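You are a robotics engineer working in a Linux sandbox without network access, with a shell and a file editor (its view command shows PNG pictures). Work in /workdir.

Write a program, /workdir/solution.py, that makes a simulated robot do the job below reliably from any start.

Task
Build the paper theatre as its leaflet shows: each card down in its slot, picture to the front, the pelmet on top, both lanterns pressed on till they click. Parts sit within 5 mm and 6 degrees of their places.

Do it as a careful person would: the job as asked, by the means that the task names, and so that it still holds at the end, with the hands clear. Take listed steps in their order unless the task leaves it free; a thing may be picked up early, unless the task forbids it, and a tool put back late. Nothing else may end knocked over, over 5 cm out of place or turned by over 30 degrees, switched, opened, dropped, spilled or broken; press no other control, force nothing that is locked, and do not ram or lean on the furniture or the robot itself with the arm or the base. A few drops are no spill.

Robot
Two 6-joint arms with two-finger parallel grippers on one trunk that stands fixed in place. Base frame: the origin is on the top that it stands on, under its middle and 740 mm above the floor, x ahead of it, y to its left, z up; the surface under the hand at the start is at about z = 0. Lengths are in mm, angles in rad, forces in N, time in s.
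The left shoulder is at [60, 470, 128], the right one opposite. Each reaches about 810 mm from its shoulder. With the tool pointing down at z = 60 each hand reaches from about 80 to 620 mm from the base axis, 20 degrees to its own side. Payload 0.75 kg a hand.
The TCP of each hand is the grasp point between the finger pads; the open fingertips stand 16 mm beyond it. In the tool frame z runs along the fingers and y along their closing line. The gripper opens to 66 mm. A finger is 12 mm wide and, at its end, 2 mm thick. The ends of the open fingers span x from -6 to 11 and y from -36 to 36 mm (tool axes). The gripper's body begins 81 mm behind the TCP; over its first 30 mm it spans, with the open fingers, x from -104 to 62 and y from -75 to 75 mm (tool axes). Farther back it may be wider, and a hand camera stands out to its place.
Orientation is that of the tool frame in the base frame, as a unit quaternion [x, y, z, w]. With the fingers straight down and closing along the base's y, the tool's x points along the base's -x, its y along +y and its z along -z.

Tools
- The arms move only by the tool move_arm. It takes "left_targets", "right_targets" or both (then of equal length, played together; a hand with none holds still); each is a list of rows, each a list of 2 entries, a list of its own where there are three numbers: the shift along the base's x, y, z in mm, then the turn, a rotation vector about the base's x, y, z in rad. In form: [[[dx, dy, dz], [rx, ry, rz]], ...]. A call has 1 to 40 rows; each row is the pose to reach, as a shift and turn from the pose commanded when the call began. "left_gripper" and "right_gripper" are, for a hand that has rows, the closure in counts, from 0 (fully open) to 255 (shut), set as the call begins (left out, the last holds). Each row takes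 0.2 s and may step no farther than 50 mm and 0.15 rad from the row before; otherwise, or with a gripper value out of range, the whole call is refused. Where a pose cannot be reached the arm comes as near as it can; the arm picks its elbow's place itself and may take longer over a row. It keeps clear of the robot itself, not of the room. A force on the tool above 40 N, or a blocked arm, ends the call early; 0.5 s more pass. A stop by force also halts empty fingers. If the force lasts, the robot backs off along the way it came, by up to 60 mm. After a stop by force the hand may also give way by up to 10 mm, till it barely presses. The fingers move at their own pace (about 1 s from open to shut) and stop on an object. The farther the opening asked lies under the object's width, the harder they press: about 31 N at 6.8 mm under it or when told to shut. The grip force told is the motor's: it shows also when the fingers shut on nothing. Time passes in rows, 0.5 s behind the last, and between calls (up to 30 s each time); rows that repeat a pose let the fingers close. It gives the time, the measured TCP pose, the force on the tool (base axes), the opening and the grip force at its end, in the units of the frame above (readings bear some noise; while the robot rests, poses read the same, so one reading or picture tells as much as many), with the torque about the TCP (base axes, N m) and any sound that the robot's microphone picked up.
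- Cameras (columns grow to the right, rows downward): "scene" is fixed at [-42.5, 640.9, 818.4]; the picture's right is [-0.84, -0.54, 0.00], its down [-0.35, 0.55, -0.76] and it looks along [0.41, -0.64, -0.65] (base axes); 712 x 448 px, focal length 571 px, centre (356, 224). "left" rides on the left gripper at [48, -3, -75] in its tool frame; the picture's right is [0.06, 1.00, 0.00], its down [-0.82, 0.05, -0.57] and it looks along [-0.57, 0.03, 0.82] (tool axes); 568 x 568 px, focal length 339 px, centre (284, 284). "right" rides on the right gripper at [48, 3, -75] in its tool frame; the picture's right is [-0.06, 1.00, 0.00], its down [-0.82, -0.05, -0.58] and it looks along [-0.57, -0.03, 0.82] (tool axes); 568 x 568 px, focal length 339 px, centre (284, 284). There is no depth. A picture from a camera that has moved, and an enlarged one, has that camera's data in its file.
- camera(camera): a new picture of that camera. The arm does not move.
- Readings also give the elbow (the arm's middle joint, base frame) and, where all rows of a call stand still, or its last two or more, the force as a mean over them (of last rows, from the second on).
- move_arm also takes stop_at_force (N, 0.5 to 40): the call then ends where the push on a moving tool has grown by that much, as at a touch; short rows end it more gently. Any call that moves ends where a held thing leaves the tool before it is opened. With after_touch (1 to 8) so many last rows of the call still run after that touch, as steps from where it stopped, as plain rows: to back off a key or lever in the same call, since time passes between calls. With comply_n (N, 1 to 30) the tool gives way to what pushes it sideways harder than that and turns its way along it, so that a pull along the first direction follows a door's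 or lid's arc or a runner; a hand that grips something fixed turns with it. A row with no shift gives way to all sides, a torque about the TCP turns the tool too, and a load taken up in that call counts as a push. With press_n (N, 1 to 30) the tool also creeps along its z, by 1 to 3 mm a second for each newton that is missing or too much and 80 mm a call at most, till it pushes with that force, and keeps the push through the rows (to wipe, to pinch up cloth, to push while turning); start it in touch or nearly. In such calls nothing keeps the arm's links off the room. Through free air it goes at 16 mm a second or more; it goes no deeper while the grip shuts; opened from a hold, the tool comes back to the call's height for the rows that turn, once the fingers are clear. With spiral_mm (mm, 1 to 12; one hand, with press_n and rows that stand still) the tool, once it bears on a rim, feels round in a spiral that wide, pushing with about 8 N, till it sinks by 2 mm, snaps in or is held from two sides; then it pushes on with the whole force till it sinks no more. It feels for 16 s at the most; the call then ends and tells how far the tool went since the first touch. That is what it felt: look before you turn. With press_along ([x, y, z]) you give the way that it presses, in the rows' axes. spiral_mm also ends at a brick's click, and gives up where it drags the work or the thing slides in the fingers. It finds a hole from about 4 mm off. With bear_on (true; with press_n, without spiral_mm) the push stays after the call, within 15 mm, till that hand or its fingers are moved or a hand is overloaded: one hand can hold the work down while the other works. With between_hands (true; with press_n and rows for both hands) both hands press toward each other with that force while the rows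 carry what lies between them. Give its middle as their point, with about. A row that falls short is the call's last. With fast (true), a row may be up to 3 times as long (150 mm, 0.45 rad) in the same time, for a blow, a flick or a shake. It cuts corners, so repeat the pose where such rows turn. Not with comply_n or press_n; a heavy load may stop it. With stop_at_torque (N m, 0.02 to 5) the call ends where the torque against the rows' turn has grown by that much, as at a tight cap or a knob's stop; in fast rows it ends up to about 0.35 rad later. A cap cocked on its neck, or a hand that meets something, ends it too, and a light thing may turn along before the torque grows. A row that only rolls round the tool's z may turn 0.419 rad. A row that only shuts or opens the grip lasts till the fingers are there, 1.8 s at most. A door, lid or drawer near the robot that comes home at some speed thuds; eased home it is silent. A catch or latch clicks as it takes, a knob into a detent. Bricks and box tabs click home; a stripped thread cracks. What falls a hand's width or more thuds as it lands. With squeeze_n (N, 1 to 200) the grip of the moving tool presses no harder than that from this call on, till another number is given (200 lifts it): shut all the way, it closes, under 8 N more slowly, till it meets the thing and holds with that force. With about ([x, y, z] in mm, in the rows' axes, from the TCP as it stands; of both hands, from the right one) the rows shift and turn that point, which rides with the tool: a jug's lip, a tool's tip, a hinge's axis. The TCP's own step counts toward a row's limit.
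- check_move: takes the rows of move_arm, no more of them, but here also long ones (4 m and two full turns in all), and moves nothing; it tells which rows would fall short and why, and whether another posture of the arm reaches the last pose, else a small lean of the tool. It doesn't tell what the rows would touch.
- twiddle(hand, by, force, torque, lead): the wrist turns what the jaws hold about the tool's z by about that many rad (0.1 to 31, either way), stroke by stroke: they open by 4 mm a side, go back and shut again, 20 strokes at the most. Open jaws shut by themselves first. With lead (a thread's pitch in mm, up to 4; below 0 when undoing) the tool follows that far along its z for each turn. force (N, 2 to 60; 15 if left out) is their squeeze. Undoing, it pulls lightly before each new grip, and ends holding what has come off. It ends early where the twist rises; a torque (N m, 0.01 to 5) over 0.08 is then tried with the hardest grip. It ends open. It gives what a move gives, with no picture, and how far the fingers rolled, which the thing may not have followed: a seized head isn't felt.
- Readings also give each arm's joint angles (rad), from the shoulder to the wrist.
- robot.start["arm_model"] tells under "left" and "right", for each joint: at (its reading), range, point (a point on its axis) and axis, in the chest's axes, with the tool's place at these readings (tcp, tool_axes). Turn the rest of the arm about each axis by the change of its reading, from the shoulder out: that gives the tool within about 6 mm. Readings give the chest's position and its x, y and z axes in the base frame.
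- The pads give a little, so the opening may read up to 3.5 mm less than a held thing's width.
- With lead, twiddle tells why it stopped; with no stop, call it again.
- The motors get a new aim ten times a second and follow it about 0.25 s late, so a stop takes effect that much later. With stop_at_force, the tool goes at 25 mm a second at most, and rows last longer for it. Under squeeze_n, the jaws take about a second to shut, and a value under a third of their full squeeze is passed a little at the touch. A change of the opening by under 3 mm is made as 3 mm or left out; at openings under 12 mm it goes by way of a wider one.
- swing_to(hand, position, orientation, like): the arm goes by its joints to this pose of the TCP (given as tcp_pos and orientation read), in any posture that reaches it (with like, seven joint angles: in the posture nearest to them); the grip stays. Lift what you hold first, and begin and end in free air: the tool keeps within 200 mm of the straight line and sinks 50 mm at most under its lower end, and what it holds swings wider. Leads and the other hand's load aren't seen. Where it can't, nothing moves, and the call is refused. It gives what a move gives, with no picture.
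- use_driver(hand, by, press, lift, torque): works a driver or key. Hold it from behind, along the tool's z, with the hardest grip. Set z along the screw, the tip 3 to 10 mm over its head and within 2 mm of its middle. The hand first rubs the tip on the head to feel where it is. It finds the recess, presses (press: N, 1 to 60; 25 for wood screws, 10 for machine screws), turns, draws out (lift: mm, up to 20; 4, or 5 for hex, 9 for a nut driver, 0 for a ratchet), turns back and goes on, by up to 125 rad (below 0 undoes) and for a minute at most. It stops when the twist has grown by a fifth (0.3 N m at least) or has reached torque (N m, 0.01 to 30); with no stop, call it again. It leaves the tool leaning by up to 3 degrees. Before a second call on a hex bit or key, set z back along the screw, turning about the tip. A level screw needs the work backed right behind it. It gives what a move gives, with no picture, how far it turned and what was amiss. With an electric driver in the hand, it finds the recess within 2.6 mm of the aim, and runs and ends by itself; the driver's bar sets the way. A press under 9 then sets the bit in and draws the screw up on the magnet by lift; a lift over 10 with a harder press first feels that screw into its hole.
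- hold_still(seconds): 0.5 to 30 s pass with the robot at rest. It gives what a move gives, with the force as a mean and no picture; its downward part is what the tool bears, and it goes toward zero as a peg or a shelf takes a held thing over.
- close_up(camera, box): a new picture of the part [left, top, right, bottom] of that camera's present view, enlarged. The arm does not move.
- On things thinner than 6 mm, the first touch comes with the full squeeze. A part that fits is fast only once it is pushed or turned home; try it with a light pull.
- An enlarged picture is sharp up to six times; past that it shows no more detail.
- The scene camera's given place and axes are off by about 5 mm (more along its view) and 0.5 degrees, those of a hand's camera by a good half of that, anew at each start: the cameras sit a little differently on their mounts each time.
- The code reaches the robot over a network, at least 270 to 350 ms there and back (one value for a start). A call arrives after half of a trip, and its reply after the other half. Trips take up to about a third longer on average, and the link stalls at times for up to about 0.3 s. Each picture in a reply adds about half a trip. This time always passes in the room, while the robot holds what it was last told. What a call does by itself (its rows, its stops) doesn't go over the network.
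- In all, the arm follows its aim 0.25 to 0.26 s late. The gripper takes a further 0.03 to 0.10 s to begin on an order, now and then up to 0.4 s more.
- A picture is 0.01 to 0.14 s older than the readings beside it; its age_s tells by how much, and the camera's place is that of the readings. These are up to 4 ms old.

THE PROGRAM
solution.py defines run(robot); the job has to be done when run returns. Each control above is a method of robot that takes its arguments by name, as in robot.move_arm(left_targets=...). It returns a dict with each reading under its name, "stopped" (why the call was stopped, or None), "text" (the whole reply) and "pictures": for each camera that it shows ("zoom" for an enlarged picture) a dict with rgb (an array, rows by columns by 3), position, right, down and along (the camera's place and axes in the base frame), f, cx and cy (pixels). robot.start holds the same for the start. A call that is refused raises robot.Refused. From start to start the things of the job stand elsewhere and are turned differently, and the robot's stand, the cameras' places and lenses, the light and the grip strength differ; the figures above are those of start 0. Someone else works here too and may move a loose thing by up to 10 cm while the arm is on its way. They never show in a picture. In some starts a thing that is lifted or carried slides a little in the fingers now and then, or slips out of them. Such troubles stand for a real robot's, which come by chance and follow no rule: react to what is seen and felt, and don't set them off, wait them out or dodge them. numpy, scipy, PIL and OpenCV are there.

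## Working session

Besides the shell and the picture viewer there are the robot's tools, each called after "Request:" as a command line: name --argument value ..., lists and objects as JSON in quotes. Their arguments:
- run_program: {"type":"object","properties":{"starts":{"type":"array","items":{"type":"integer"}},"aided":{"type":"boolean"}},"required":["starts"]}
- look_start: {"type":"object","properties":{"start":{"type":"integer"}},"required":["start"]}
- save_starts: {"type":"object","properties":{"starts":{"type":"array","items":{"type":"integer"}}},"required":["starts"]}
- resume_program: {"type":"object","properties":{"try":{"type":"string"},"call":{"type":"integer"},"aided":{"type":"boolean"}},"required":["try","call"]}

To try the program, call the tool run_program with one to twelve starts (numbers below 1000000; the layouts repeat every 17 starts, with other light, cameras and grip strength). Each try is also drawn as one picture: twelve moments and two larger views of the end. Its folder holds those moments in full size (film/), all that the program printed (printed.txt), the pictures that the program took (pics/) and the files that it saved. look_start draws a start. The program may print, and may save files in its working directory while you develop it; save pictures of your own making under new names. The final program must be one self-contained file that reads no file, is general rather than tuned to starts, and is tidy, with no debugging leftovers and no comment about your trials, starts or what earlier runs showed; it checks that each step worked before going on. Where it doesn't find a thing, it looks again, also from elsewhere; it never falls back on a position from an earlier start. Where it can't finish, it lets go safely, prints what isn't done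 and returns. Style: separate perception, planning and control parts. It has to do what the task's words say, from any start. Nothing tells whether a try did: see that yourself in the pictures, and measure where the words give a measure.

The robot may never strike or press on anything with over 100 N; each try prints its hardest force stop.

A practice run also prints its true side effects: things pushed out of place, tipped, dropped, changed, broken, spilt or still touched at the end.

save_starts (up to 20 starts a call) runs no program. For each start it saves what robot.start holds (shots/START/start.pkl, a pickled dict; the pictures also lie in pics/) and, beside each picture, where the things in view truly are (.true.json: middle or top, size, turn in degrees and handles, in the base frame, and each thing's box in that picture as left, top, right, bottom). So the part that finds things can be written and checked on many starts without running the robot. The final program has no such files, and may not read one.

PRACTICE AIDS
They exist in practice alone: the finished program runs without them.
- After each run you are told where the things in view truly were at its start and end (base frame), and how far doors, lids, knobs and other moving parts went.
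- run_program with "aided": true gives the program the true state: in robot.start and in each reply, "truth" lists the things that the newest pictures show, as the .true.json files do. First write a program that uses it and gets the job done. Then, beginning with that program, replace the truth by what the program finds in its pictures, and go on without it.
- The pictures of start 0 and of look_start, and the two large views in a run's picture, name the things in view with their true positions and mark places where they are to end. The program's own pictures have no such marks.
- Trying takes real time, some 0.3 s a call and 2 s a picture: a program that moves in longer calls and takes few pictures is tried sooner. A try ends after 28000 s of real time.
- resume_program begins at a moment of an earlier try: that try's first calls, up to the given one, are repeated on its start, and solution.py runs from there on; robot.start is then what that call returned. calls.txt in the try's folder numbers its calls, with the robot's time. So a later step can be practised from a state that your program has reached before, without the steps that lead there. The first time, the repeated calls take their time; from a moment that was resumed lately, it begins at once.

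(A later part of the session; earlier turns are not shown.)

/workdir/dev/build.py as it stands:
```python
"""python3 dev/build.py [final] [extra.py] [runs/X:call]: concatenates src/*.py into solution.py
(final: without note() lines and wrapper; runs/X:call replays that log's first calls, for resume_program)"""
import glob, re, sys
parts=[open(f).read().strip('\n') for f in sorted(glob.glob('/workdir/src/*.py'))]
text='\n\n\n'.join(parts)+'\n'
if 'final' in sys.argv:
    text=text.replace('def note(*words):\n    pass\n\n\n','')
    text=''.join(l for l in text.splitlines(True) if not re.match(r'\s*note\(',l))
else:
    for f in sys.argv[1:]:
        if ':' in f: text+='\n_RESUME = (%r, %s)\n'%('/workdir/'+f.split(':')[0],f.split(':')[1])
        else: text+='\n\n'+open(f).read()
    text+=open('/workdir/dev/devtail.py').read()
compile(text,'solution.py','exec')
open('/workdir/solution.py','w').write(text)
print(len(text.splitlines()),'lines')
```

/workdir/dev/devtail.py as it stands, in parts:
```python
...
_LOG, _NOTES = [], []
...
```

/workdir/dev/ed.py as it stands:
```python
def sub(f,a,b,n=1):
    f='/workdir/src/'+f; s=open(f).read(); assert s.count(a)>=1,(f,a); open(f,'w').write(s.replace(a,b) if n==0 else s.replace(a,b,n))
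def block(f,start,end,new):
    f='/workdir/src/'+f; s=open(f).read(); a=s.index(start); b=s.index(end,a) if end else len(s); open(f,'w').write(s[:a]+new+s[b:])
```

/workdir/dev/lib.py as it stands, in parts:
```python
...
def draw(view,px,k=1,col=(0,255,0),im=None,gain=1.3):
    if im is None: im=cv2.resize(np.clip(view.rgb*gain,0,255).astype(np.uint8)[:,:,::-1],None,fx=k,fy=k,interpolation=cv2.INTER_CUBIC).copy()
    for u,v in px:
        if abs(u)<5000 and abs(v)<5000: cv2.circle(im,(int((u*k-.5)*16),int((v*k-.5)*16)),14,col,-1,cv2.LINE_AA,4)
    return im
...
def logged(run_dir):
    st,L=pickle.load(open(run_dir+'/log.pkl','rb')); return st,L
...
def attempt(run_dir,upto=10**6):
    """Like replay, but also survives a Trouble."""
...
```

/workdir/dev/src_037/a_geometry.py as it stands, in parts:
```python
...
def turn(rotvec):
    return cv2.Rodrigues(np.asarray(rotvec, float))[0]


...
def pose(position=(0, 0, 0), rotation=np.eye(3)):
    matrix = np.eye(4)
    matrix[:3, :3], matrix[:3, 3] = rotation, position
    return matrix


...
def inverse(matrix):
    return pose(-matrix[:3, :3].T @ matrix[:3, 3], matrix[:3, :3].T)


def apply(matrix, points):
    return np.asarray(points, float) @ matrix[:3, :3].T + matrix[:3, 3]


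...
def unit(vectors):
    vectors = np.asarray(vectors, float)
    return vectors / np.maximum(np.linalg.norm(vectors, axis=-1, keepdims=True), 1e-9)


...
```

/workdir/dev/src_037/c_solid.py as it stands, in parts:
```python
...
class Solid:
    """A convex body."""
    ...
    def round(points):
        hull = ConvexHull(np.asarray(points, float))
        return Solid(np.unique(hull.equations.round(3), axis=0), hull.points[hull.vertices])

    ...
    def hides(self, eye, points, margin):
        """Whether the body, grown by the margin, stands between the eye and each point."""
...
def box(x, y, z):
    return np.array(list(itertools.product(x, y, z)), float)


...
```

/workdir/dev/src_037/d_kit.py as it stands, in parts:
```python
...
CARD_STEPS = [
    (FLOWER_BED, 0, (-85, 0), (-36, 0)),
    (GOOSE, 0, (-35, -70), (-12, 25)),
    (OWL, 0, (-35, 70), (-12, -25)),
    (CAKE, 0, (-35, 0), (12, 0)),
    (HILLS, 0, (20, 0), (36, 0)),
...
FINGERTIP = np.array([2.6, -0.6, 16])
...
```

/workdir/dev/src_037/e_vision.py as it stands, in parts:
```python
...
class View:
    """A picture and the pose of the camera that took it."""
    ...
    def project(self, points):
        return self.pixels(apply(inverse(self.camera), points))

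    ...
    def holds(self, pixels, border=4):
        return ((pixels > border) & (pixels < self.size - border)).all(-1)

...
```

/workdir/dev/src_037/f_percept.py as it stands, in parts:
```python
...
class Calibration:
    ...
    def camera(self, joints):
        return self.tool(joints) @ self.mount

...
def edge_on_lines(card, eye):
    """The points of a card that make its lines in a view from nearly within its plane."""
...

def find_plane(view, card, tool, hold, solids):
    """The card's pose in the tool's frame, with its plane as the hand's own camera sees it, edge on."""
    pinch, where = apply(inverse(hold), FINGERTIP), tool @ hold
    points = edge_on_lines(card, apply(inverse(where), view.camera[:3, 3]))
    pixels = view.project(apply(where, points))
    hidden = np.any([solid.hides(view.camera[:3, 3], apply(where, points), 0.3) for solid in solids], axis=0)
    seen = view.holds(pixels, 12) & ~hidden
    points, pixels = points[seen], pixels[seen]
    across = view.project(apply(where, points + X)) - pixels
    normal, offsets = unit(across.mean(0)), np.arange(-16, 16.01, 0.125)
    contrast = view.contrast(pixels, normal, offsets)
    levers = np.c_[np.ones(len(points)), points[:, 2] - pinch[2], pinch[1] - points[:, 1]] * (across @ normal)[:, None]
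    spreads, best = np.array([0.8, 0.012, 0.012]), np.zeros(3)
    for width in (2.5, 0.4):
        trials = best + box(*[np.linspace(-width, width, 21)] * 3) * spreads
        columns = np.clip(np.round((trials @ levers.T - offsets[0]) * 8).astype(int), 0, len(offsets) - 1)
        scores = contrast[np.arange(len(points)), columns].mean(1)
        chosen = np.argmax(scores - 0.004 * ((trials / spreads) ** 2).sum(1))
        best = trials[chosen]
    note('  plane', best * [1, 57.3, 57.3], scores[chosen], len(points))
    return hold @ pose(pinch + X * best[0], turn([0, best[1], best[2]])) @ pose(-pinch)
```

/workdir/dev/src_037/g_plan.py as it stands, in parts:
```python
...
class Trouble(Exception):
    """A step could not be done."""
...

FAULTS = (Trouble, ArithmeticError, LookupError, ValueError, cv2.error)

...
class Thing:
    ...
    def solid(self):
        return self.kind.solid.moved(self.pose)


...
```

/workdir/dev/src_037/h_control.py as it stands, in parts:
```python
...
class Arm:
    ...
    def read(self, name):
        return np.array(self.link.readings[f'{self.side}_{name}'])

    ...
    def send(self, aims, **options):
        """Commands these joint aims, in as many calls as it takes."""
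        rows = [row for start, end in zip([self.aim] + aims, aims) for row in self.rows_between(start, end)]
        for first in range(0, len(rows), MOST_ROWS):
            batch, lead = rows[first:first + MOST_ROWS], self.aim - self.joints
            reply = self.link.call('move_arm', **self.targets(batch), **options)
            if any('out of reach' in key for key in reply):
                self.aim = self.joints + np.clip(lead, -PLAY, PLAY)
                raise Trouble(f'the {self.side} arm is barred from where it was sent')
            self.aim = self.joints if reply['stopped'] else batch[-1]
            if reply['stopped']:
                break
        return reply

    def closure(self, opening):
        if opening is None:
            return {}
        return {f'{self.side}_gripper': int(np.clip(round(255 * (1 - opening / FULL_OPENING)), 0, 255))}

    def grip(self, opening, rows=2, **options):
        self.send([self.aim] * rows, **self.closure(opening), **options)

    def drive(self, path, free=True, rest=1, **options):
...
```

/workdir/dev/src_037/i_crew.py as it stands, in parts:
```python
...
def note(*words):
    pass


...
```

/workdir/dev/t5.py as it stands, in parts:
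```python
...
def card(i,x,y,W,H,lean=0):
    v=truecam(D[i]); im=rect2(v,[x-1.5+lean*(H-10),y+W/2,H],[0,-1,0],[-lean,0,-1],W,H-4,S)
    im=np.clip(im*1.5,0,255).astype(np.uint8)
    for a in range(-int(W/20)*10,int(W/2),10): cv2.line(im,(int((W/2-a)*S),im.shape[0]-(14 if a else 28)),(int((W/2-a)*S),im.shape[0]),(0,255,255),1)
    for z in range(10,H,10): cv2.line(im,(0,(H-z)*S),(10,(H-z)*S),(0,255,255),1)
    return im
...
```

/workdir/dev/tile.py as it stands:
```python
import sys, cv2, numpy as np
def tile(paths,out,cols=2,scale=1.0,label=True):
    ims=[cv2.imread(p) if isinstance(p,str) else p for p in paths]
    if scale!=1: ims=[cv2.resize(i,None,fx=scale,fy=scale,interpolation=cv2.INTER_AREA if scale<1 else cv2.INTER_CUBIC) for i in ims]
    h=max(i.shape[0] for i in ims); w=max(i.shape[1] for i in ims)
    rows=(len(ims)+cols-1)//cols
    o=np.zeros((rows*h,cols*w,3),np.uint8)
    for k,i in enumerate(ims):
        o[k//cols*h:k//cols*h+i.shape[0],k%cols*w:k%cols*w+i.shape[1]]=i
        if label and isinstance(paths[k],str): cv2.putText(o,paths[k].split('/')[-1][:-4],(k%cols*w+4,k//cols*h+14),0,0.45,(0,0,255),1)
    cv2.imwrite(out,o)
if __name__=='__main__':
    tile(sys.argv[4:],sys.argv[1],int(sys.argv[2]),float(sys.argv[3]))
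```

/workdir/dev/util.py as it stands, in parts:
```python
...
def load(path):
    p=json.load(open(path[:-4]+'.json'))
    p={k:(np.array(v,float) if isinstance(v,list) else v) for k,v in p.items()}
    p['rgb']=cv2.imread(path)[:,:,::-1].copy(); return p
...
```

View /workdir/view/a.png

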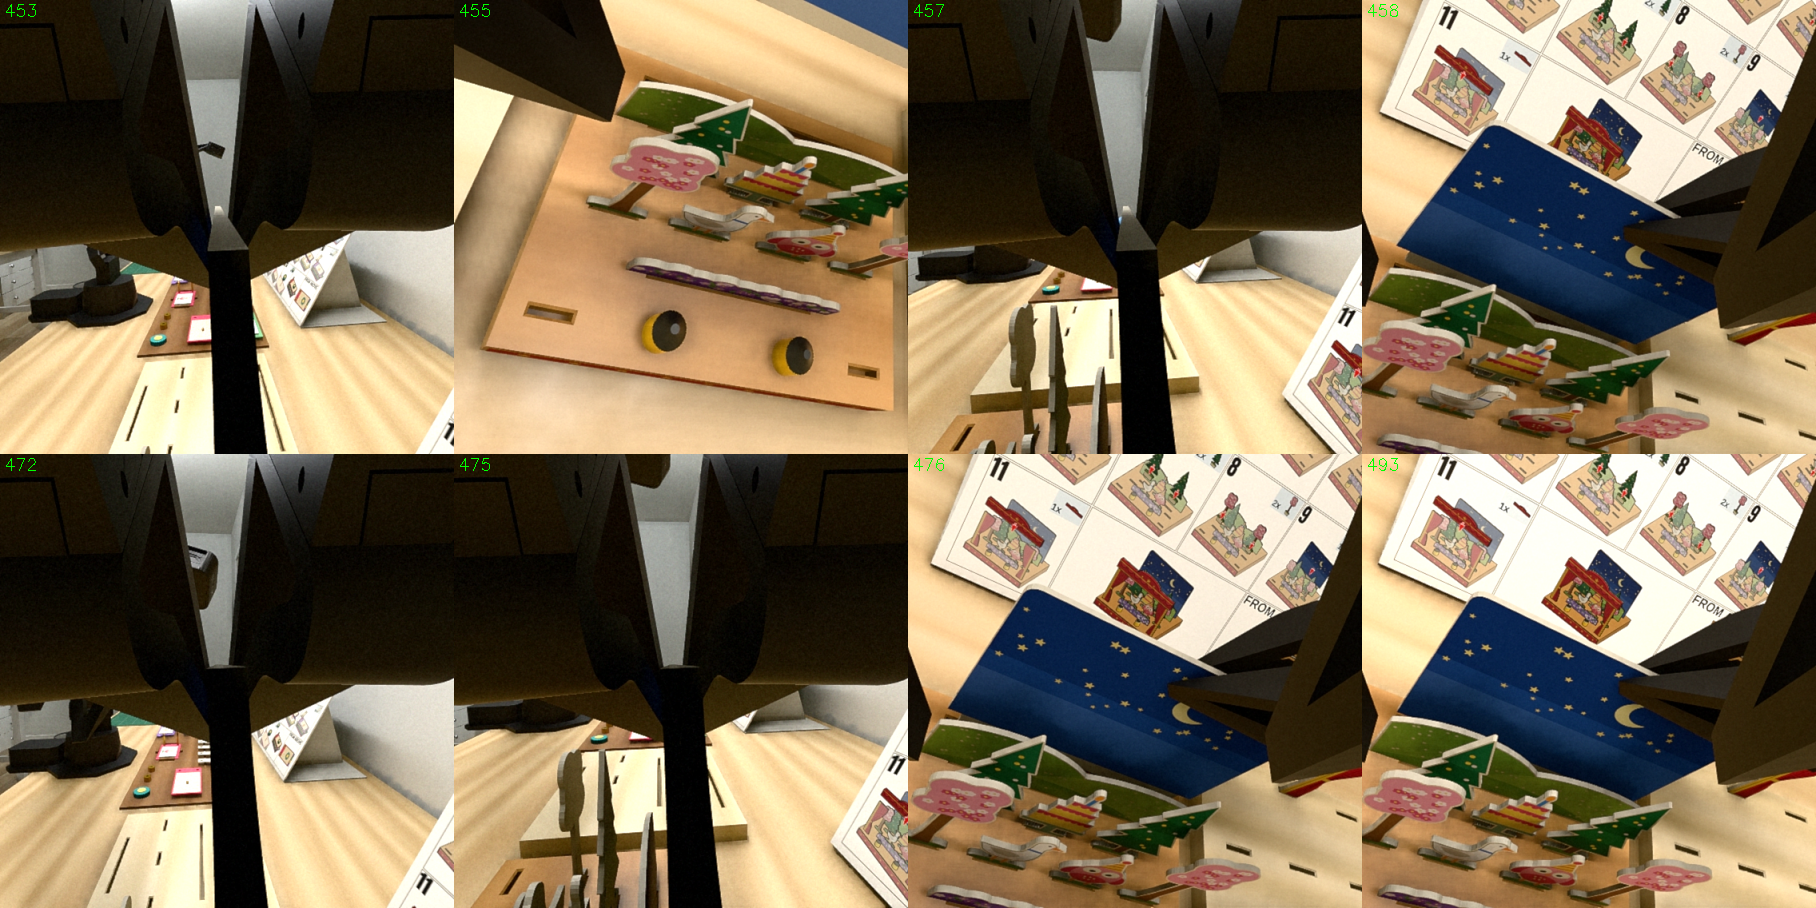

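```bash
cd /workdir && cat > /tmp/a.py <<'E'
import re,glob,collections,numpy as np
np.set_printoptions(precision=2,suppress=True,linewidth=170)
D=collections.defaultdict(list)
for f in sorted(glob.glob('runs/03[3457]_start*/notes.txt')):
    cur=None
    for l in open(f):
        m=re.match(r'\[\d+\] plan (.*) (left|right) tilt ([\d.]+)',l)
        if m: cur=[m[1],m[2],float(m[3]),f.split('/')[1],[]]; D[m[1].replace('row of ','')].append(cur)
        m=re.match(r'\[\d+\]\s+plane \[(.*)\] ([\d.]+) (\d+)',l)
        if m and cur: cur[4].append([float(x) for x in m[1].split()]+[float(m[2]),int(m[3])])
for k,v in D.items():
    a=np.array([c[4][0] for c in v if c[4]])
    if len(a): print('%-14s'%k,len(a),'mean',a.mean(0),'sd',a.std(0),'max',np.abs(a).max(0)[:3],'retries',sum(len(c[4])>1 for c in v))
for c in D['night sky']+D['hills']:
    if c[4] and (c[2]>=32 or len(c[4])>1): print(c[0][:5],c[1],c[2],c[3],np.array(c[4][0]),len(c[4]))
E
python3 /tmp/a.py
```

```text
flower bed     45 mean [  0.34   0.     0.12   0.58 244.27] sd [ 0.48  0.45  0.15  0.06 30.31] max [0.97 1.03 0.34] retries 6
goose          44 mean [ -0.14   0.02  -0.22   0.59 136.64] sd [ 0.54  0.24  0.43  0.07 21.87] max [0.66 0.58 1.23] retries 0
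owl            44 mean [  0.58  -0.25   0.34   0.63 186.57] sd [ 0.46  0.21  0.45  0.07 27.34] max [1.83 1.23 1.49] retries 6
cake           44 mean [  0.55  -0.25   0.3    0.61 198.  ] sd [ 0.44  0.19  0.36  0.07 29.79] max [1.17 0.66 0.98] retries 0
hills          43 mean [  0.61  -0.08  -0.17   0.48 244.33] sd [ 0.38  0.36  0.33  0.05 33.54] max [1.97 1.44 1.52] retries 9
fir tree       86 mean [ -0.52  -0.26  -0.46   0.54 158.19] sd [ 0.07  0.16  0.44  0.07 18.51] max [0.7  0.77 1.44] retries 1
blossom tree   86 mean [ -0.51  -0.18  -0.24   0.56 148.9 ] sd [ 0.07  0.13  0.26  0.08 21.46] max [0.83 0.4  0.79] retries 0
night sky      44 mean [  0.4   -0.2    0.16   0.54 283.86] sd [ 0.58  0.35  0.33  0.07 39.13] max [2.29 1.61 1.99] retries 7
left curtain   42 mean [ -0.53  -0.14  -0.54   0.64 202.05] sd [ 0.05  0.07  0.24  0.04 29.74] max [0.63 0.29 1.13] retries 3
right curtain  42 mean [ -0.55  -0.19  -0.29   0.59 211.83] sd [ 0.08  0.09  0.21  0.05 19.39] max [0.9  0.43 0.83] retries 10
night left 32.0 033_start26 [  0.6   -0.28   0.12   0.46 318.  ] 1
night left 40.0 033_start34 [  0.57  -0.28   0.29   0.64 271.  ] 1
night left 40.0 033_start35 [  0.6   -0.38   0.23   0.47 289.  ] 2
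night right 40.0 033_start38 [ -0.5   -0.12  -0.11   0.65 277.  ] 1
night right 48.0 033_start40 [ -0.3    0.03  -0.26   0.5  242.  ] 1
night left 24.0 033_start42 [  0.63  -0.2    0.17   0.53 344.  ] 2
night left 24.0 033_start42 [  0.63  -0.23   0.14   0.51 339.  ] 2
night left 32.0 033_start43 [  0.63  -0.23   0.25   0.55 313.  ] 1
night left 32.0 034_start37 [  0.6   -0.32   0.23   0.47 313.  ] 1
night left 40.0 034_start45 [  0.63  -0.17   0.2    0.64 287.  ] 1
night left 40.0 034_start46 [  0.44  -0.06  -0.02   0.5  214.  ] 1
night left 32.0 034_start47 [  0.63  -0.29   0.25   0.53 312.  ] 1
night left 40.0 034_start48 [  0.57  -0.11   0.17   0.53 215.  ] 1
night left 40.0 034_start49 [  0.57  -0.23   0.06   0.6  278.  ] 1
night left 24.0 034_start50 [  0.6   -0.32   0.23   0.51 341.  ] 2
night left 40.0 034_start51 [  0.57  -0.29   0.2    0.67 262.  ] 1
night left 32.0 034_start54 [  0.54  -0.25   0.14   0.53 314.  ] 1
night right 40.0 034_start55 [ -0.46  -0.17  -0.06   0.59 270.  ] 1
night left 40.0 035_start52 [  0.7   -0.06   0.23   0.59 214.  ] 1
night right 48.0 035_start57 [ -0.46  -0.02  -0.55   0.55 238.  ] 3
night left 32.0 035_start60 [  0.54  -0.23   0.12   0.61 302.  ] 1
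night left 40.0 035_start62 [  0.57  -0.32   0.     0.63 264.  ] 1
night left 40.0 035_start63 [  0.6   -0.12   0.23   0.64 281.  ] 1
night left 32.0 035_start64 [  0.6   -0.46   0.06   0.54 291.  ] 1
night left 40.0 035_start66 [  1.8   -0.91  -0.03   0.5  284.  ] 3
night left 40.0 037_start68 [  0.43   0.03   0.03   0.49 212.  ] 1
night left 40.0 037_start69 [  0.6   -0.29   0.23   0.59 281.  ] 1
night left 32.0 037_start71 [  0.57  -0.32   0.23   0.47 310.  ] 1
night right 40.0 037_start72 [ -0.8    0.07  -0.06   0.48 204.  ] 1
night right 48.0 037_start74 [ -2.29   1.61   1.99   0.48 255.  ] 10
night left 32.0 037_start77 [  0.63  -0.32   0.37   0.54 306.  ] 1
hills left 40.0 033_start38 [  0.77   0.06   0.29   0.62 226.  ] 1
hills left 8.0 033_start39 [  0.63   0.46  -0.2    0.59 253.  ] 2
hills left 8.0 033_start44 [  0.57   0.14   0.23   0.54 346.  ] 3
hills left 24.0 034_start45 [  0.03  -1.26  -1.52   0.4  239.  ] 2
hills left 24.0 034_start47 [  0.6    0.06  -0.14   0.45 252.  ] 2
hills left 40.0 034_start51 [  0.77  -0.2   -0.11   0.59 236.  ] 1
hills left 40.0 034_start55 [  0.83  -0.51   0.49   0.61 188.  ] 1
hills right 24.0 035_start57 [ -0.4   -0.43  -0.26   0.48 246.  ] 2
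hills left 24.0 035_start62 [  0.66  -0.03  -0.8    0.46 225.  ] 2
hills left 40.0 035_start66 [  1.97  -1.44   0.09   0.38 229.  ] 3
row o left 24.0 037_start71 [  0.6    0.12  -0.25   0.44 246.  ] 2
row o left 40.0 037_start72 [  0.66  -0.03  -0.09   0.58 237.  ] 2
```

```bash
cd /workdir && cat > /tmp/a.py <<'E'
import re,glob,collections,numpy as np
np.set_printoptions(precision=2,suppress=True,linewidth=170)
D=collections.defaultdict(list)
for f in sorted(glob.glob('runs/03[57]_start*/notes.txt')):
    cur=None
    for l in open(f):
        m=re.match(r'\[\d+\] plan (.*) (left|right) tilt ([\d.]+)',l)
        if m: cur=[m[1],m[2],float(m[3]),f.split('/')[1],[]]; D[m[1]+m[2]].append(cur)
        m=re.match(r'\[\d+\]\s+held \[(.*)\] ([\d.]+)',l)
        if m and cur: cur[4].append([float(x) for x in m[1].split()]+[float(m[2])])
for k,v in D.items():
    a=np.array([c[4][0] for c in v if c[4]])
    if len(a) and ('lant' in k or 'pelm' in k): print('%-14s'%k,len(a),'mean',a.mean(0),'sd',a.std(0))
E
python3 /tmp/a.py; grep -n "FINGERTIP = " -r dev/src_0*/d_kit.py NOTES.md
```

```text
lanternright   47 mean [-0.56 -0.27 -0.64 -1.06  0.    0.    0.8 ] sd [0.1  0.59 0.7  1.97 0.   0.   0.08]
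pelmetright    21 mean [-0.3   1.44 -0.39 -0.09 -1.9  -0.16  0.99] sd [0.53 0.6  3.02 0.09 0.63 0.25 0.  ]
dev/src_024/d_kit.py:154:FINGERTIP = np.array([2.6, -0.6, 16])
dev/src_027/d_kit.py:155:FINGERTIP = np.array([2.6, -0.6, 16])
dev/src_029/d_kit.py:177:FINGERTIP = np.array([2.6, -0.6, 16])
dev/src_030/d_kit.py:177:FINGERTIP = np.array([2.6, -0.6, 16])
dev/src_033/d_kit.py:177:FINGERTIP = np.array([2.6, -0.6, 16])
dev/src_034/d_kit.py:179:FINGERTIP = np.array([2.6, -0.6, 16])
dev/src_035/d_kit.py:181:FINGERTIP = np.array([2.6, -0.6, 16])
dev/src_036/d_kit.py:181:FINGERTIP = np.array([2.6, -0.6, 16])
dev/src_037/d_kit.py:182:FINGERTIP = np.array([2.6, -0.6, 16])
```

```bash
cd /workdir && cat > /tmp/d.py <<'E'
import sys
exec(open('dev/lib.py').read())
_fp=find_plane; DATA=[]
def fp(view,card,tool,hold,solids):
    out=_fp(view,card,tool,hold,solids)
    pic=dict(view.picture); pic['rgb']=cv2.imencode('.png',pic['rgb'])[1]
    DATA.append(dict(pic=pic,camera=view.camera,card=card.name,tool=tool,hold=hold,out=out,solids=[(s.planes,s.corners) for s in solids],call=len(_LOG),run=sys.argv[1]))
    return out
find_plane=fp
attempt(sys.argv[1])
pickle.dump(DATA,open('/tmp/plane_%s.pkl'%sys.argv[1][5:],'wb')); print(sys.argv[1],len(DATA),len(_LOG))
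E
export SRC=dev/src_037; (for s in 74 68 71 72 77; do python3 /tmp/d.py runs/037_start$s 2>&1 | tail -1; done) & (for s in 67 69 70 75 76 78; do python3 /tmp/d.py runs/037_start$s 2>&1 | tail -1; done); wait
```

```text
runs/037_start67 12 612
runs/037_start74 19 806
runs/037_start69 12 590
runs/037_start68 13 656
runs/037_start70 12 659
runs/037_start71 13 626
runs/037_start75 12 592
runs/037_start72 13 671
runs/037_start76 12 676
runs/037_start77 13 674
runs/037_start78 12 652
```

```bash
cd /workdir && cat > /tmp/e.py <<'E'
exec(open('dev/ed.py').read())
sub('d_kit.py',"FINGERTIP = np.array([2.6, -0.6, 16])","FINGERTIP = np.array([2.6, 0, 16])")
block('f_percept.py',"def find_plane(",None,'''def squared(hold):
    """The nearest pose in the tool's frame at which a card's plane lies midway between the fingers."""
    pinch, closing = apply(inverse(hold), FINGERTIP), hold[1, :3] * np.sign(hold[1, 0])
    return hold @ pose(pinch, turn(np.cross(X, closing))) @ pose(pinch * [0, -1, -1])


def find_plane(view, card, tool, hold, solids):
    """The card's pose in the tool's frame, with its plane as the hand's own camera sees it, edge on. The fingers
    leave it little play, so a fit that asks for more has caught on something else and is not used."""
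    hold = squared(hold)
    pinch, where = apply(inverse(hold), FINGERTIP), tool @ hold
    points = edge_on_lines(card, apply(inverse(where), view.camera[:3, 3]))
    pixels = view.project(apply(where, points))
    hidden = np.any([solid.hides(view.camera[:3, 3], apply(where, points), 0.3) for solid in solids], axis=0)
    seen = view.holds(pixels, 12) & ~hidden
    points, pixels = points[seen], pixels[seen]
    across = view.project(apply(where, points + X)) - pixels
    normal, offsets = unit(across.mean(0)), np.arange(-16, 16.01, 0.125)
    contrast = view.contrast(pixels, normal, offsets)
    levers = np.c_[np.ones(len(points)), points[:, 2] - pinch[2], pinch[1] - points[:, 1]] * (across @ normal)[:, None]
    spreads, best = np.array([0.15, 0.005, 0.007]), np.zeros(3)
    for width in (2.5, 0.3):
        trials = best + box(*[np.linspace(-width, width, 21)] * 3) * spreads
        columns = np.clip(np.round((trials @ levers.T - offsets[0]) * 8).astype(int), 0, len(offsets) - 1)
        scores = contrast[np.arange(len(points)), columns].mean(1)
        best = trials[np.argmax(scores - 0.004 * ((trials / spreads) ** 2).sum(1))]
    note('  plane', best * [1, 57.3, 57.3], scores.max(), len(points))
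    if np.abs(best / spreads).max() > 2.5:
        return hold
    return hold @ pose(pinch + X * best[0], turn([0, best[1], best[2]])) @ pose(-pinch)
''')
E
python3 /tmp/e.py; cat > /tmp/a.py <<'E'
exec(open('dev/lib.py').read())
import collections
kinds={c.name:c for c,*_ in CARD_STEPS}
R=collections.defaultdict(list)
for f in sorted(glob.glob('/tmp/plane_037*.pkl')):
    for d in pickle.load(open(f,'rb')):
        p=dict(d['pic']); p['rgb']=cv2.imdecode(p['rgb'],1); v=View(p,d['camera']); c=kinds[d['card']]
        _NOTES.clear(); new=find_plane(v,c,d['tool'],d['hold'],[Solid(*s) for s in d['solids']]); sq=squared(d['hold'])
        ends=np.array([[0,c.tab/2,-12],[0,-c.tab/2,-12]])
        dn,do=[apply(inverse(sq)@h,ends)[:,0] for h in (new,d['out'])]
        R[c.name].append(np.r_[do,dn])
        if np.abs(dn-do).max()>0.45 or (dn==0).all() or np.abs(dn).max()<1e-6: print(d['run'][-2:],d['call'],c.name,'old',do,'new',dn,_NOTES[-1][6:])
for k,a in R.items(): a=np.array(a); print('%-14s'%k,np.median(a,0),a.std(0))
E
python3 /tmp/a.py
```

```text
68 515 night sky old [-0.23 -0.16] new [0.04 0.53] plane [-0.03 -0.09  0.19] 0.55 294
72 517 night sky old [-0.25 -0.41] new [0.33 0.04] plane [-0.06 -0.13 -0.11] 0.48 204
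74 274 row of hills old [-0.21 -0.21] new [0.28 0.02] plane [ 0.05  0.03 -0.11] 0.50 214
74 388 blossom tree old [-0.1  -0.14] new [0.4  0.34] plane [ 0.06 -0.21 -0.14] 0.63 122
74 453 night sky old [-7.33 -2.11] new [-0.18 -0.12] plane [-0.09  0.03  0.02] 0.23 179
74 472 night sky old [-7.02 -1.53] new [-0.53 -0.7 ] plane [-0.04  0.32 -0.06] 0.20 178
74 489 night sky old [-6.78 -2.67] new [-0.64 -0.84] plane [-0.02  0.4  -0.08] 0.18 200
74 510 night sky old [-9.94 -3.01] new [-0.69 -0.46] plane [-0.24  0.17  0.09] 0.24 165
74 534 night sky old [-6.78 -2.05] new [ 0.01 -0.58] plane [ 0.14  0.23 -0.22] 0.24 188
74 556 night sky old [-6.4  -1.14] new [-0.14 -0.47] plane [ 0.04  0.18 -0.12] 0.23 198
74 579 night sky old [-9.98 -2.98] new [-0.54 -0.44] plane [-0.2   0.15  0.04] 0.23 182
74 600 night sky old [-6.77 -2.51] new [-0.49 -0.95] plane [ 0.08  0.4  -0.18] 0.25 184
74 621 night sky old [-6.15 -0.88] new [ 0.45 -0.02] plane [ 0.11 -0.05 -0.18] 0.25 209
74 638 night sky old [-5.8  -0.47] new [0.28 0.01] plane [ 0.02 -0.06 -0.1 ] 0.24 240
76 491 night sky old [1.19 0.52] new [0. 0.] plane [-0.42 -0.7   0.12] 0.39 321
78 338 row of hills old [0.13 0.65] new [0.28 0.14] plane [ 0.13 -0.14 -0.06] 0.49 327
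flower bed     [-0.19 -0.03 -0.21  0.06] [0.17 0.21 0.17 0.17]
goose          [0.03 0.1  0.05 0.05] [0.23 0.16 0.13 0.11]
owl            [0.18 0.34 0.13 0.27] [0.14 0.19 0.11 0.15]
cake           [0.28 0.39 0.17 0.27] [0.19 0.23 0.16 0.19]
row of hills   [ 0.07 -0.53  0.03 -0.46] [0.16 0.48 0.17 0.37]
fir tree       [0.25 0.24 0.23 0.24] [0.46 0.25 0.36 0.23]
blossom tree   [0.38 0.28 0.35 0.28] [0.26 0.24 0.2  0.2 ]
night sky      [-3.24 -0.44  0.    0.01] [3.91 1.45 0.42 0.69]
left curtain   [0.47 0.31 0.38 0.25] [0.12 0.09 0.1  0.1 ]
right curtain  [0.36 0.26 0.3  0.23] [0.16 0.15 0.13 0.12]
```

```bash
cd /workdir && cat > /tmp/a.py <<'E'
exec(open('dev/lib.py').read())
kinds={c.name:c for c,*_ in CARD_STEPS}
ims=[]
for run,call in (('74',453),('74',472),('76',491),('72',517)):
    d=[d for d in pickle.load(open('/tmp/plane_037_start%s.pkl'%run,'rb')) if d['call']==call][0]
    p=dict(d['pic']); p['rgb']=cv2.imdecode(p['rgb'],1); v=View(p,d['camera']); c=kinds[d['card']]
    im=cv2.resize((255*(v.rgb/255)**0.55).astype(np.uint8)[:,:,::-1],None,fx=2,fy=2,interpolation=cv2.INTER_CUBIC).copy()
    for h,col in ((squared(d['hold']),(0,255,0)),(d['out'],(0,0,255))):
        w=d['tool']@h; eye=apply(inverse(w),v.camera[:3,3]); pts=edge_on_lines(c,eye)
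        print(run,call,eye,'pinch',apply(inverse(h),FINGERTIP),'nearest',np.linalg.norm(pts-eye,axis=1).min())
        im=draw(v,v.project(apply(w,pts[::2])),2,col,im)
    ims.append(im[380:,360:820])
cv2.imwrite('view/a.png',np.hstack(ims))
E
python3 /tmp/a.py
```

```text
74 453 [ -1.03 -94.74 121.57] pinch [ 0.   -0.66 95.12] nearest 13.920791253461504
74 453 [ -3.36 -94.69 121.53] pinch [ 1.69 -0.72 95.17] nearest 13.978400601572115
74 472 [ -1.03 -95.77 119.71] pinch [ 0.   -1.79 92.91] nearest 14.169229931006178
74 472 [ -3.75 -95.65 119.64] pinch [ 1.43 -1.79 92.91] nearest 14.204522753523406
76 491 [ -5.52 121.35 163.95] pinch [ 0.   44.8  96.89] nearest 62.23467972482987
76 491 [ -4.18 121.33 164.02] pinch [ 0.63 44.8  96.88] nearest 62.20425543397801
72 517 [ -0.4  -93.86 135.32] pinch [ 0.   -0.56 94.79] nearest 22.734555362212994
72 517 [ -0.15 -93.86 135.32] pinch [ 0.2  -0.56 94.79] nearest 22.74804638157505
```

View /workdir/view/a.png

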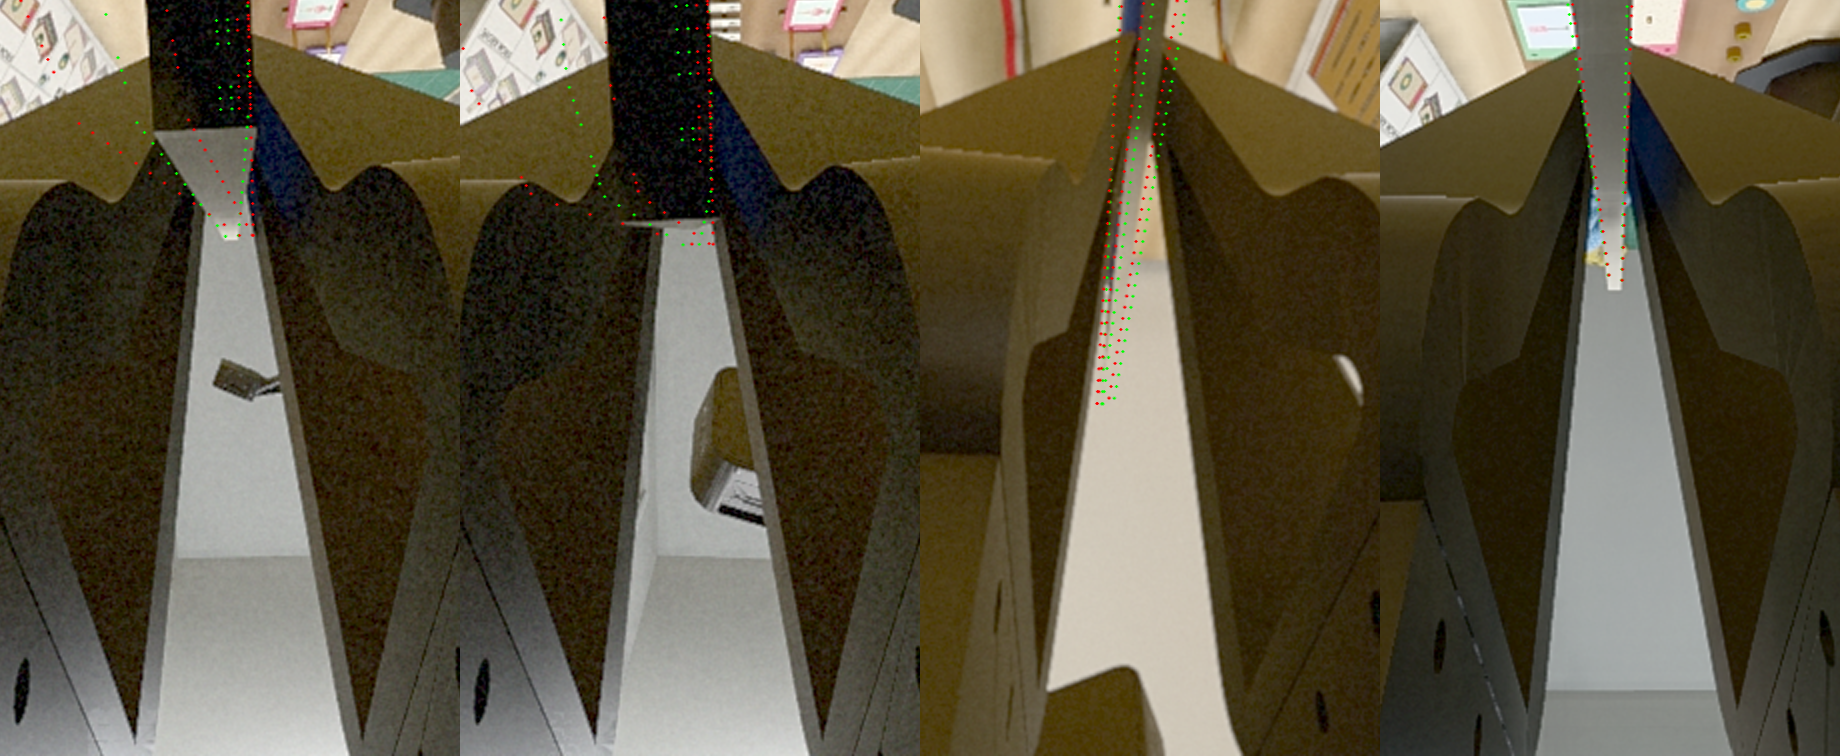

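```bash
cd /workdir && cat > /tmp/e.py <<'E'
exec(open('dev/ed.py').read())
sub('f_percept.py',"""    leave it little play, so a fit that asks for more has caught on something else and is not used.""","""    leave it little play, so a fit that is weak or asks for more has caught on something else and is not used.""")
sub('f_percept.py',"if np.abs(best / spreads).max() > 2.5:","if scores.max() < 0.33 or np.abs(best / spreads).max() > 2.5:")
sub('g_plan.py',"FAULTS = (",'''class Barred(Trouble):
    """The robot does not take an arm to the pose that is commanded."""


FAULTS = (''')
sub('h_control.py',"raise Trouble(f'the {self.side} arm is barred","raise Barred(f'the {self.side} arm is barred")
sub('h_control.py',"""    def grip(self, opening, rows=2, **options):
        self.send([self.aim] * rows, **self.closure(opening), **options)
""","""    def grip(self, opening, rows=2):
        \"\"\"Sets the fingers. The robot may give up a pose that the arm was pressing toward, which does no harm.\"\"\"
        with suppress(Barred):
            self.send([self.aim] * rows, **self.closure(opening))
""")
E
python3 /tmp/e.py; grep -n "\.grip(" src/*.py; sed -n '/plan lantern/,/plan lantern/p' runs/037_start76/notes.txt | sed -n '12,75p' | cut -c1-120; grep -n "stop" runs/037_start76/calls.txt | head
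```

```text
src/j_job.py:52:        arm.grip(0, 3)
src/j_job.py:74:        self.arm.grip(self.kind.opening, 3)
src/j_job.py:476:        arm.grip(7.5)
src/j_job.py:483:            self.arm.grip(LANTERN.opening, 3)
[58]     lower [-0.61  0.3  -0.57] 0.43 [-0.2  1.1  8.1]
[59] gripped 14.90 [ 0.82 -0.17  0.86 -0.03 -0.36 -0.53]
[63]   stage [ 0.51 -0.09  0.83 -0.07 -0.03  0.13] 1.00 362
[65]   stage [-0.34  0.18 -0.19 -0.02  0.05 -0.21] 0.98 128
[66]   peg [ 0.35 -0.26] 0.96
[66]   held [-0.62  0.68 -0.93  1.79  0.    0.  ] 0.73
[67]     lower [-0.38 -1.1  10.27] 0.00 [0.  2.4 6. ]
[68]     lower [-0.23 -0.89  5.26] 0.00 [0.2 2.2 6.1]
[69]     lower [-0.01 -0.11 -0.07] 0.00 [0.3 1.4 6.2]
[70] PECK [ 0.16 -0.45 -2.67] [1.1 2.4 5.9]
[71]     lower [ 0.52  0.3  -0.97] 0.00 [0.8 1.8 6.1]
[73]   held [-0.14 -0.38 -0.86 -1.99  0.    0.  ] 0.76
[73]   home [ 0.39 -0.34 -7.84]
[78]     lower [ 0.18 -1.04 12.04] 0.00 [-0.5 -1.4  5.9]
[79]     lower [0.44 0.06 7.71] 0.00 [0.9 1.1 6.8]
[80]     lower [0.61 0.12 3.32] 0.00 [1.  2.4 5.4]
[81]     lower [1.21 1.11 2.2 ] 3.20 [ 1.8 -0.9  9.2]
[82]     lower [1.61 1.79 1.49] 5.69 [ 4.4 10.  14.8]
[83]     press [1.14 1.48 7.31] 7.40 [ 6.8 13.1 17.8]
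[84]     press [0.73 1.18 7.2 ] 7.20 [ 8.1 12.8 17.2]
[85]     press [0.71 1.12 7.18] 7.00 [ 7.  13.  17.9]
[86]     press [0.62 1.05 7.19] 7.00 [ 8.7 14.2 19.2]
[87]     press [0.55 0.72 7.61] 7.00 [ 7.9 13.3 20.1]
[88]     press [0.53 0.67 7.59] 7.00 [ 7.6 15.  20.3]
[89]     press [0.54 0.81 7.5 ] 7.00 [ 8.  13.4 21.4]
[90]     press [0.64 0.99 7.49] 7.00 [ 4.8  8.6 21.6]
[91]     press [0.74 0.89 7.39] 6.80 [ 6.2 10.7 22.3]
[92]     press [0.88 0.96 7.41] 7.00 [ 7.4 13.7 25.2]
[93]     press [0.96 0.81 7.39] 7.00 [ 7.  14.8 26. ]
[94]     press [0.83 0.66 7.37] 6.80 [ 6.8 15.5 27.5]
[95]     press [0.97 1.03 7.29] 7.00 [ 7.2 12.5 29. ]
[96]     press [0.94 0.98 7.28] 7.00 [ 8.2 14.7 30.7]
[97]     press [0.83 0.96 7.27] 6.80 [ 8.8 16.3 29.7]
[98]     press [0.86 0.88 7.3 ] 6.80 [ 9.  16.4 31.4]
[99]     press [0.83 0.89 7.28] 6.80 [ 8.2 12.6 32.2]
[105]     lower [ 2.42  2.18 14.8 ] 0.00 [0.7 3.5 5.5]
[106]     lower [ 1.02 -0.55  8.31] 0.00 [2.1 3.9 5.3]
[107]     lower [0.39 0.48 6.47] 0.00 [2.  1.5 6.4]
[108]     lower [0.33 0.39 2.36] 0.00 [1.9 2.  5.9]
[109]     lower [0.14 0.58 0.37] 1.37 [2.2 4.4 8.1]
[110]     press [0.25 0.89 6.07] 7.40 [1.8 5.4 9.8]
[111]     press [0.55 1.5  5.06] 8.30 [ 5.4 12.2 14. ]
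[112]     press [0.54 1.49 5.06] 8.30 [ 6.  13.3 15.2]
[113]     press [0.56 1.33 4.97] 8.30 [ 5.5 13.8 17. ]
[114]     press [0.23 1.23 5.13] 8.30 [ 5.7 14.5 15.2]
[115]     press [0.13 0.87 5.04] 8.50 [ 4.9 13.4 17.4]
[116]     press [0.26 0.85 4.96] 8.50 [ 4.5 13.9 17.1]
[117]     press [0.44 0.63 4.75] 8.60 [ 5.8 14.3 19.1]
[118]     press [0.41 0.54 4.63] 8.60 [ 3.8 11.9 19.9]
[119]     press [0.42 0.27 4.54] 8.80 [ 5.  13.1 20.9]
[120]     press [0.42 0.17 4.44] 8.80 [ 1.4  3.6 18.9]
[121] HEARD snap
[121]     press [0.6  0.76 3.63] 8.80 [-1.8 -1.1 16.3]
[126]   lantern [ 236.06 -250.43   23.  ] [0. 0. 1.] 0.77
[126]   lantern [ 285.45 -233.88   24.  ] [-1.   -0.03  0.  ] -0.52
[126]   lantern [ 285.91 -213.13   24.  ] [-0.99 -0.17  0.  ] -0.51
[126]   lantern [ 298.08 -310.86   24.  ] [-0.29 -0.96  0.  ] -0.44
[126]   lantern [ 411.38 -236.51   24.  ] [-0.71  0.7   0.  ] 0.29
[126] plan lantern right tilt 0.00 77.00
```

```bash
cd /workdir && sed -n '/plan pelmet/,$p' runs/037_start76/notes.txt | grep -v "lower\|trim\|stage" | cut -c1-120; cat > /tmp/a.py <<'E'
exec(open('dev/lib.py').read())
st,L=logged('runs/037_start76')
for i,(n,a,r) in enumerate(L):
    if r.get('stopped'): print(i+1,n,r['stopped'],{k:v for k,v in r.items() if 'force' in k or 'tcp' in k or 'angles' in k}, list(a), len(list(a.values())[0]))
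E
python3 /tmp/a.py
```

```text
[587] plan pelmet right tilt 0.00 178.00
[603] gripped 10.30 [-1.32  0.49  0.92  0.06 -0.28 -0.66]
[608]   held [ 0.43  1.03  0.78 -0.05 -2.58 -0.34] 0.99
[610]   curtain [-0.49  1.23 -1.36  1.22  0.73  0.16] 0.91
[610]   curtain [-0.32  0.43 -1.16  0.53 -0.38  0.8 ] 1.00
[610]   tops [ 1.12 -1.18]
[620]   swept [-3.26 -0.79 -0.05]
[623]   curtain [-0.6   0.8  -1.3   1.03 -0.69  0.06] 0.96
[623]   curtain [-0.24  0.73 -1.35  0.81  2.2   0.87] 0.96
[623]   tops [-2.04  4.43]
[633]   swept [-1.89 -0.4  -9.68]
[636]   curtain [ 0.33  0.25  0.18 -0.34  1.58  0.1 ] 0.97
[636]   curtain [-0.24  0.8  -1.5   0.72  2.64  0.97] 0.93
[636]   tops [3.7  5.35]
[646]   swept [ -1.69  -0.64 -10.89]
[649]   curtain [ 0.33  0.29  0.24 -0.29  2.07  0.05] 0.94
[649]   curtain [-0.2   0.99 -1.72  0.75  2.62  1.02] 0.94
[649]   tops [4.75 5.33]
[651]   held [-0.88 -0.   -2.97  0.07  1.93  0.15] 0.99
[656] AT [ 0.54 -0.5   4.46] [ 0.19 -0.1   0.11]
[660]   held [-0.05 -0.08 -0.06  0.02  0.11  0.  ] 0.99
[660]   ends [-6.98 -6.41] [ 0.37 -1.18 -6.7 ]
[665]   twist [ -0.54   2.12 -11.35] [ 0.36 -0.27  0.81] [ 8.4 15.4  6.8]
[666]   twist [ -0.94   2.09 -11.18] [ 0.34 -0.1   1.61] [-0.5 -2.6 -4.4]
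[667]   twist [ -0.41   1.9  -10.85] [ 0.32 -0.25  2.42] [-3.2 -5.3 -7.6]
[668]   held [-0.33  0.07  0.05 -0.29  0.04  0.  ] 0.99
[668]   ends [-10.76 -10.83] [ -0.74   1.89 -10.8 ]
[673]   curtain [-0.67  1.23 -1.19  1.92  0.49  0.47] 0.90
[673]   curtain [ 0.19  1.55 -3.05 -2.04  0.73 -2.02] 0.81
[673]   tops [0.47 1.94]
[674] placed pelmet [ 0.3   1.9   0.59 -0.01  0.4   1.37] 1.00
[674]   home [ 0.3   1.9   0.59 -0.01  0.4   1.37]
100 move_arm stopped in row 2 (right hand): the force on the tool passed its limit at 40 N (the readings are from after the stop); the commanded pose is now the measured one {'left_tcp_pos': [95.5, 88.5, 175.1], 'left_contact_force': [0.3, -1.7, 2.2], 'left_gripper_force': 0.1, 'left_joint angles': [1.592, -0.309, 0.0, 2.302, -0.593, 0.4, 2.082], 'right_tcp_pos': [237.6, -25.7, 61.8], 'right_contact_force': [-1.1, -1.1, 3.2], 'right_gripper_force': 0.1, 'right_joint angles': [1.169, 0.454, 0.0, 1.496, 0.058, 1.119, -0.403]} ['right_targets'] 2
```

```bash
cd /workdir && python3 /tmp/a.py >/dev/null; cp -r src dev/src_038; python3 dev/build.py final && python3 dev/undefined.py | grep -v "unused local"; python3 dev/build.py
```

```text
2264 lines
unused run
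longest line 120 0 over 120
2378 lines
```

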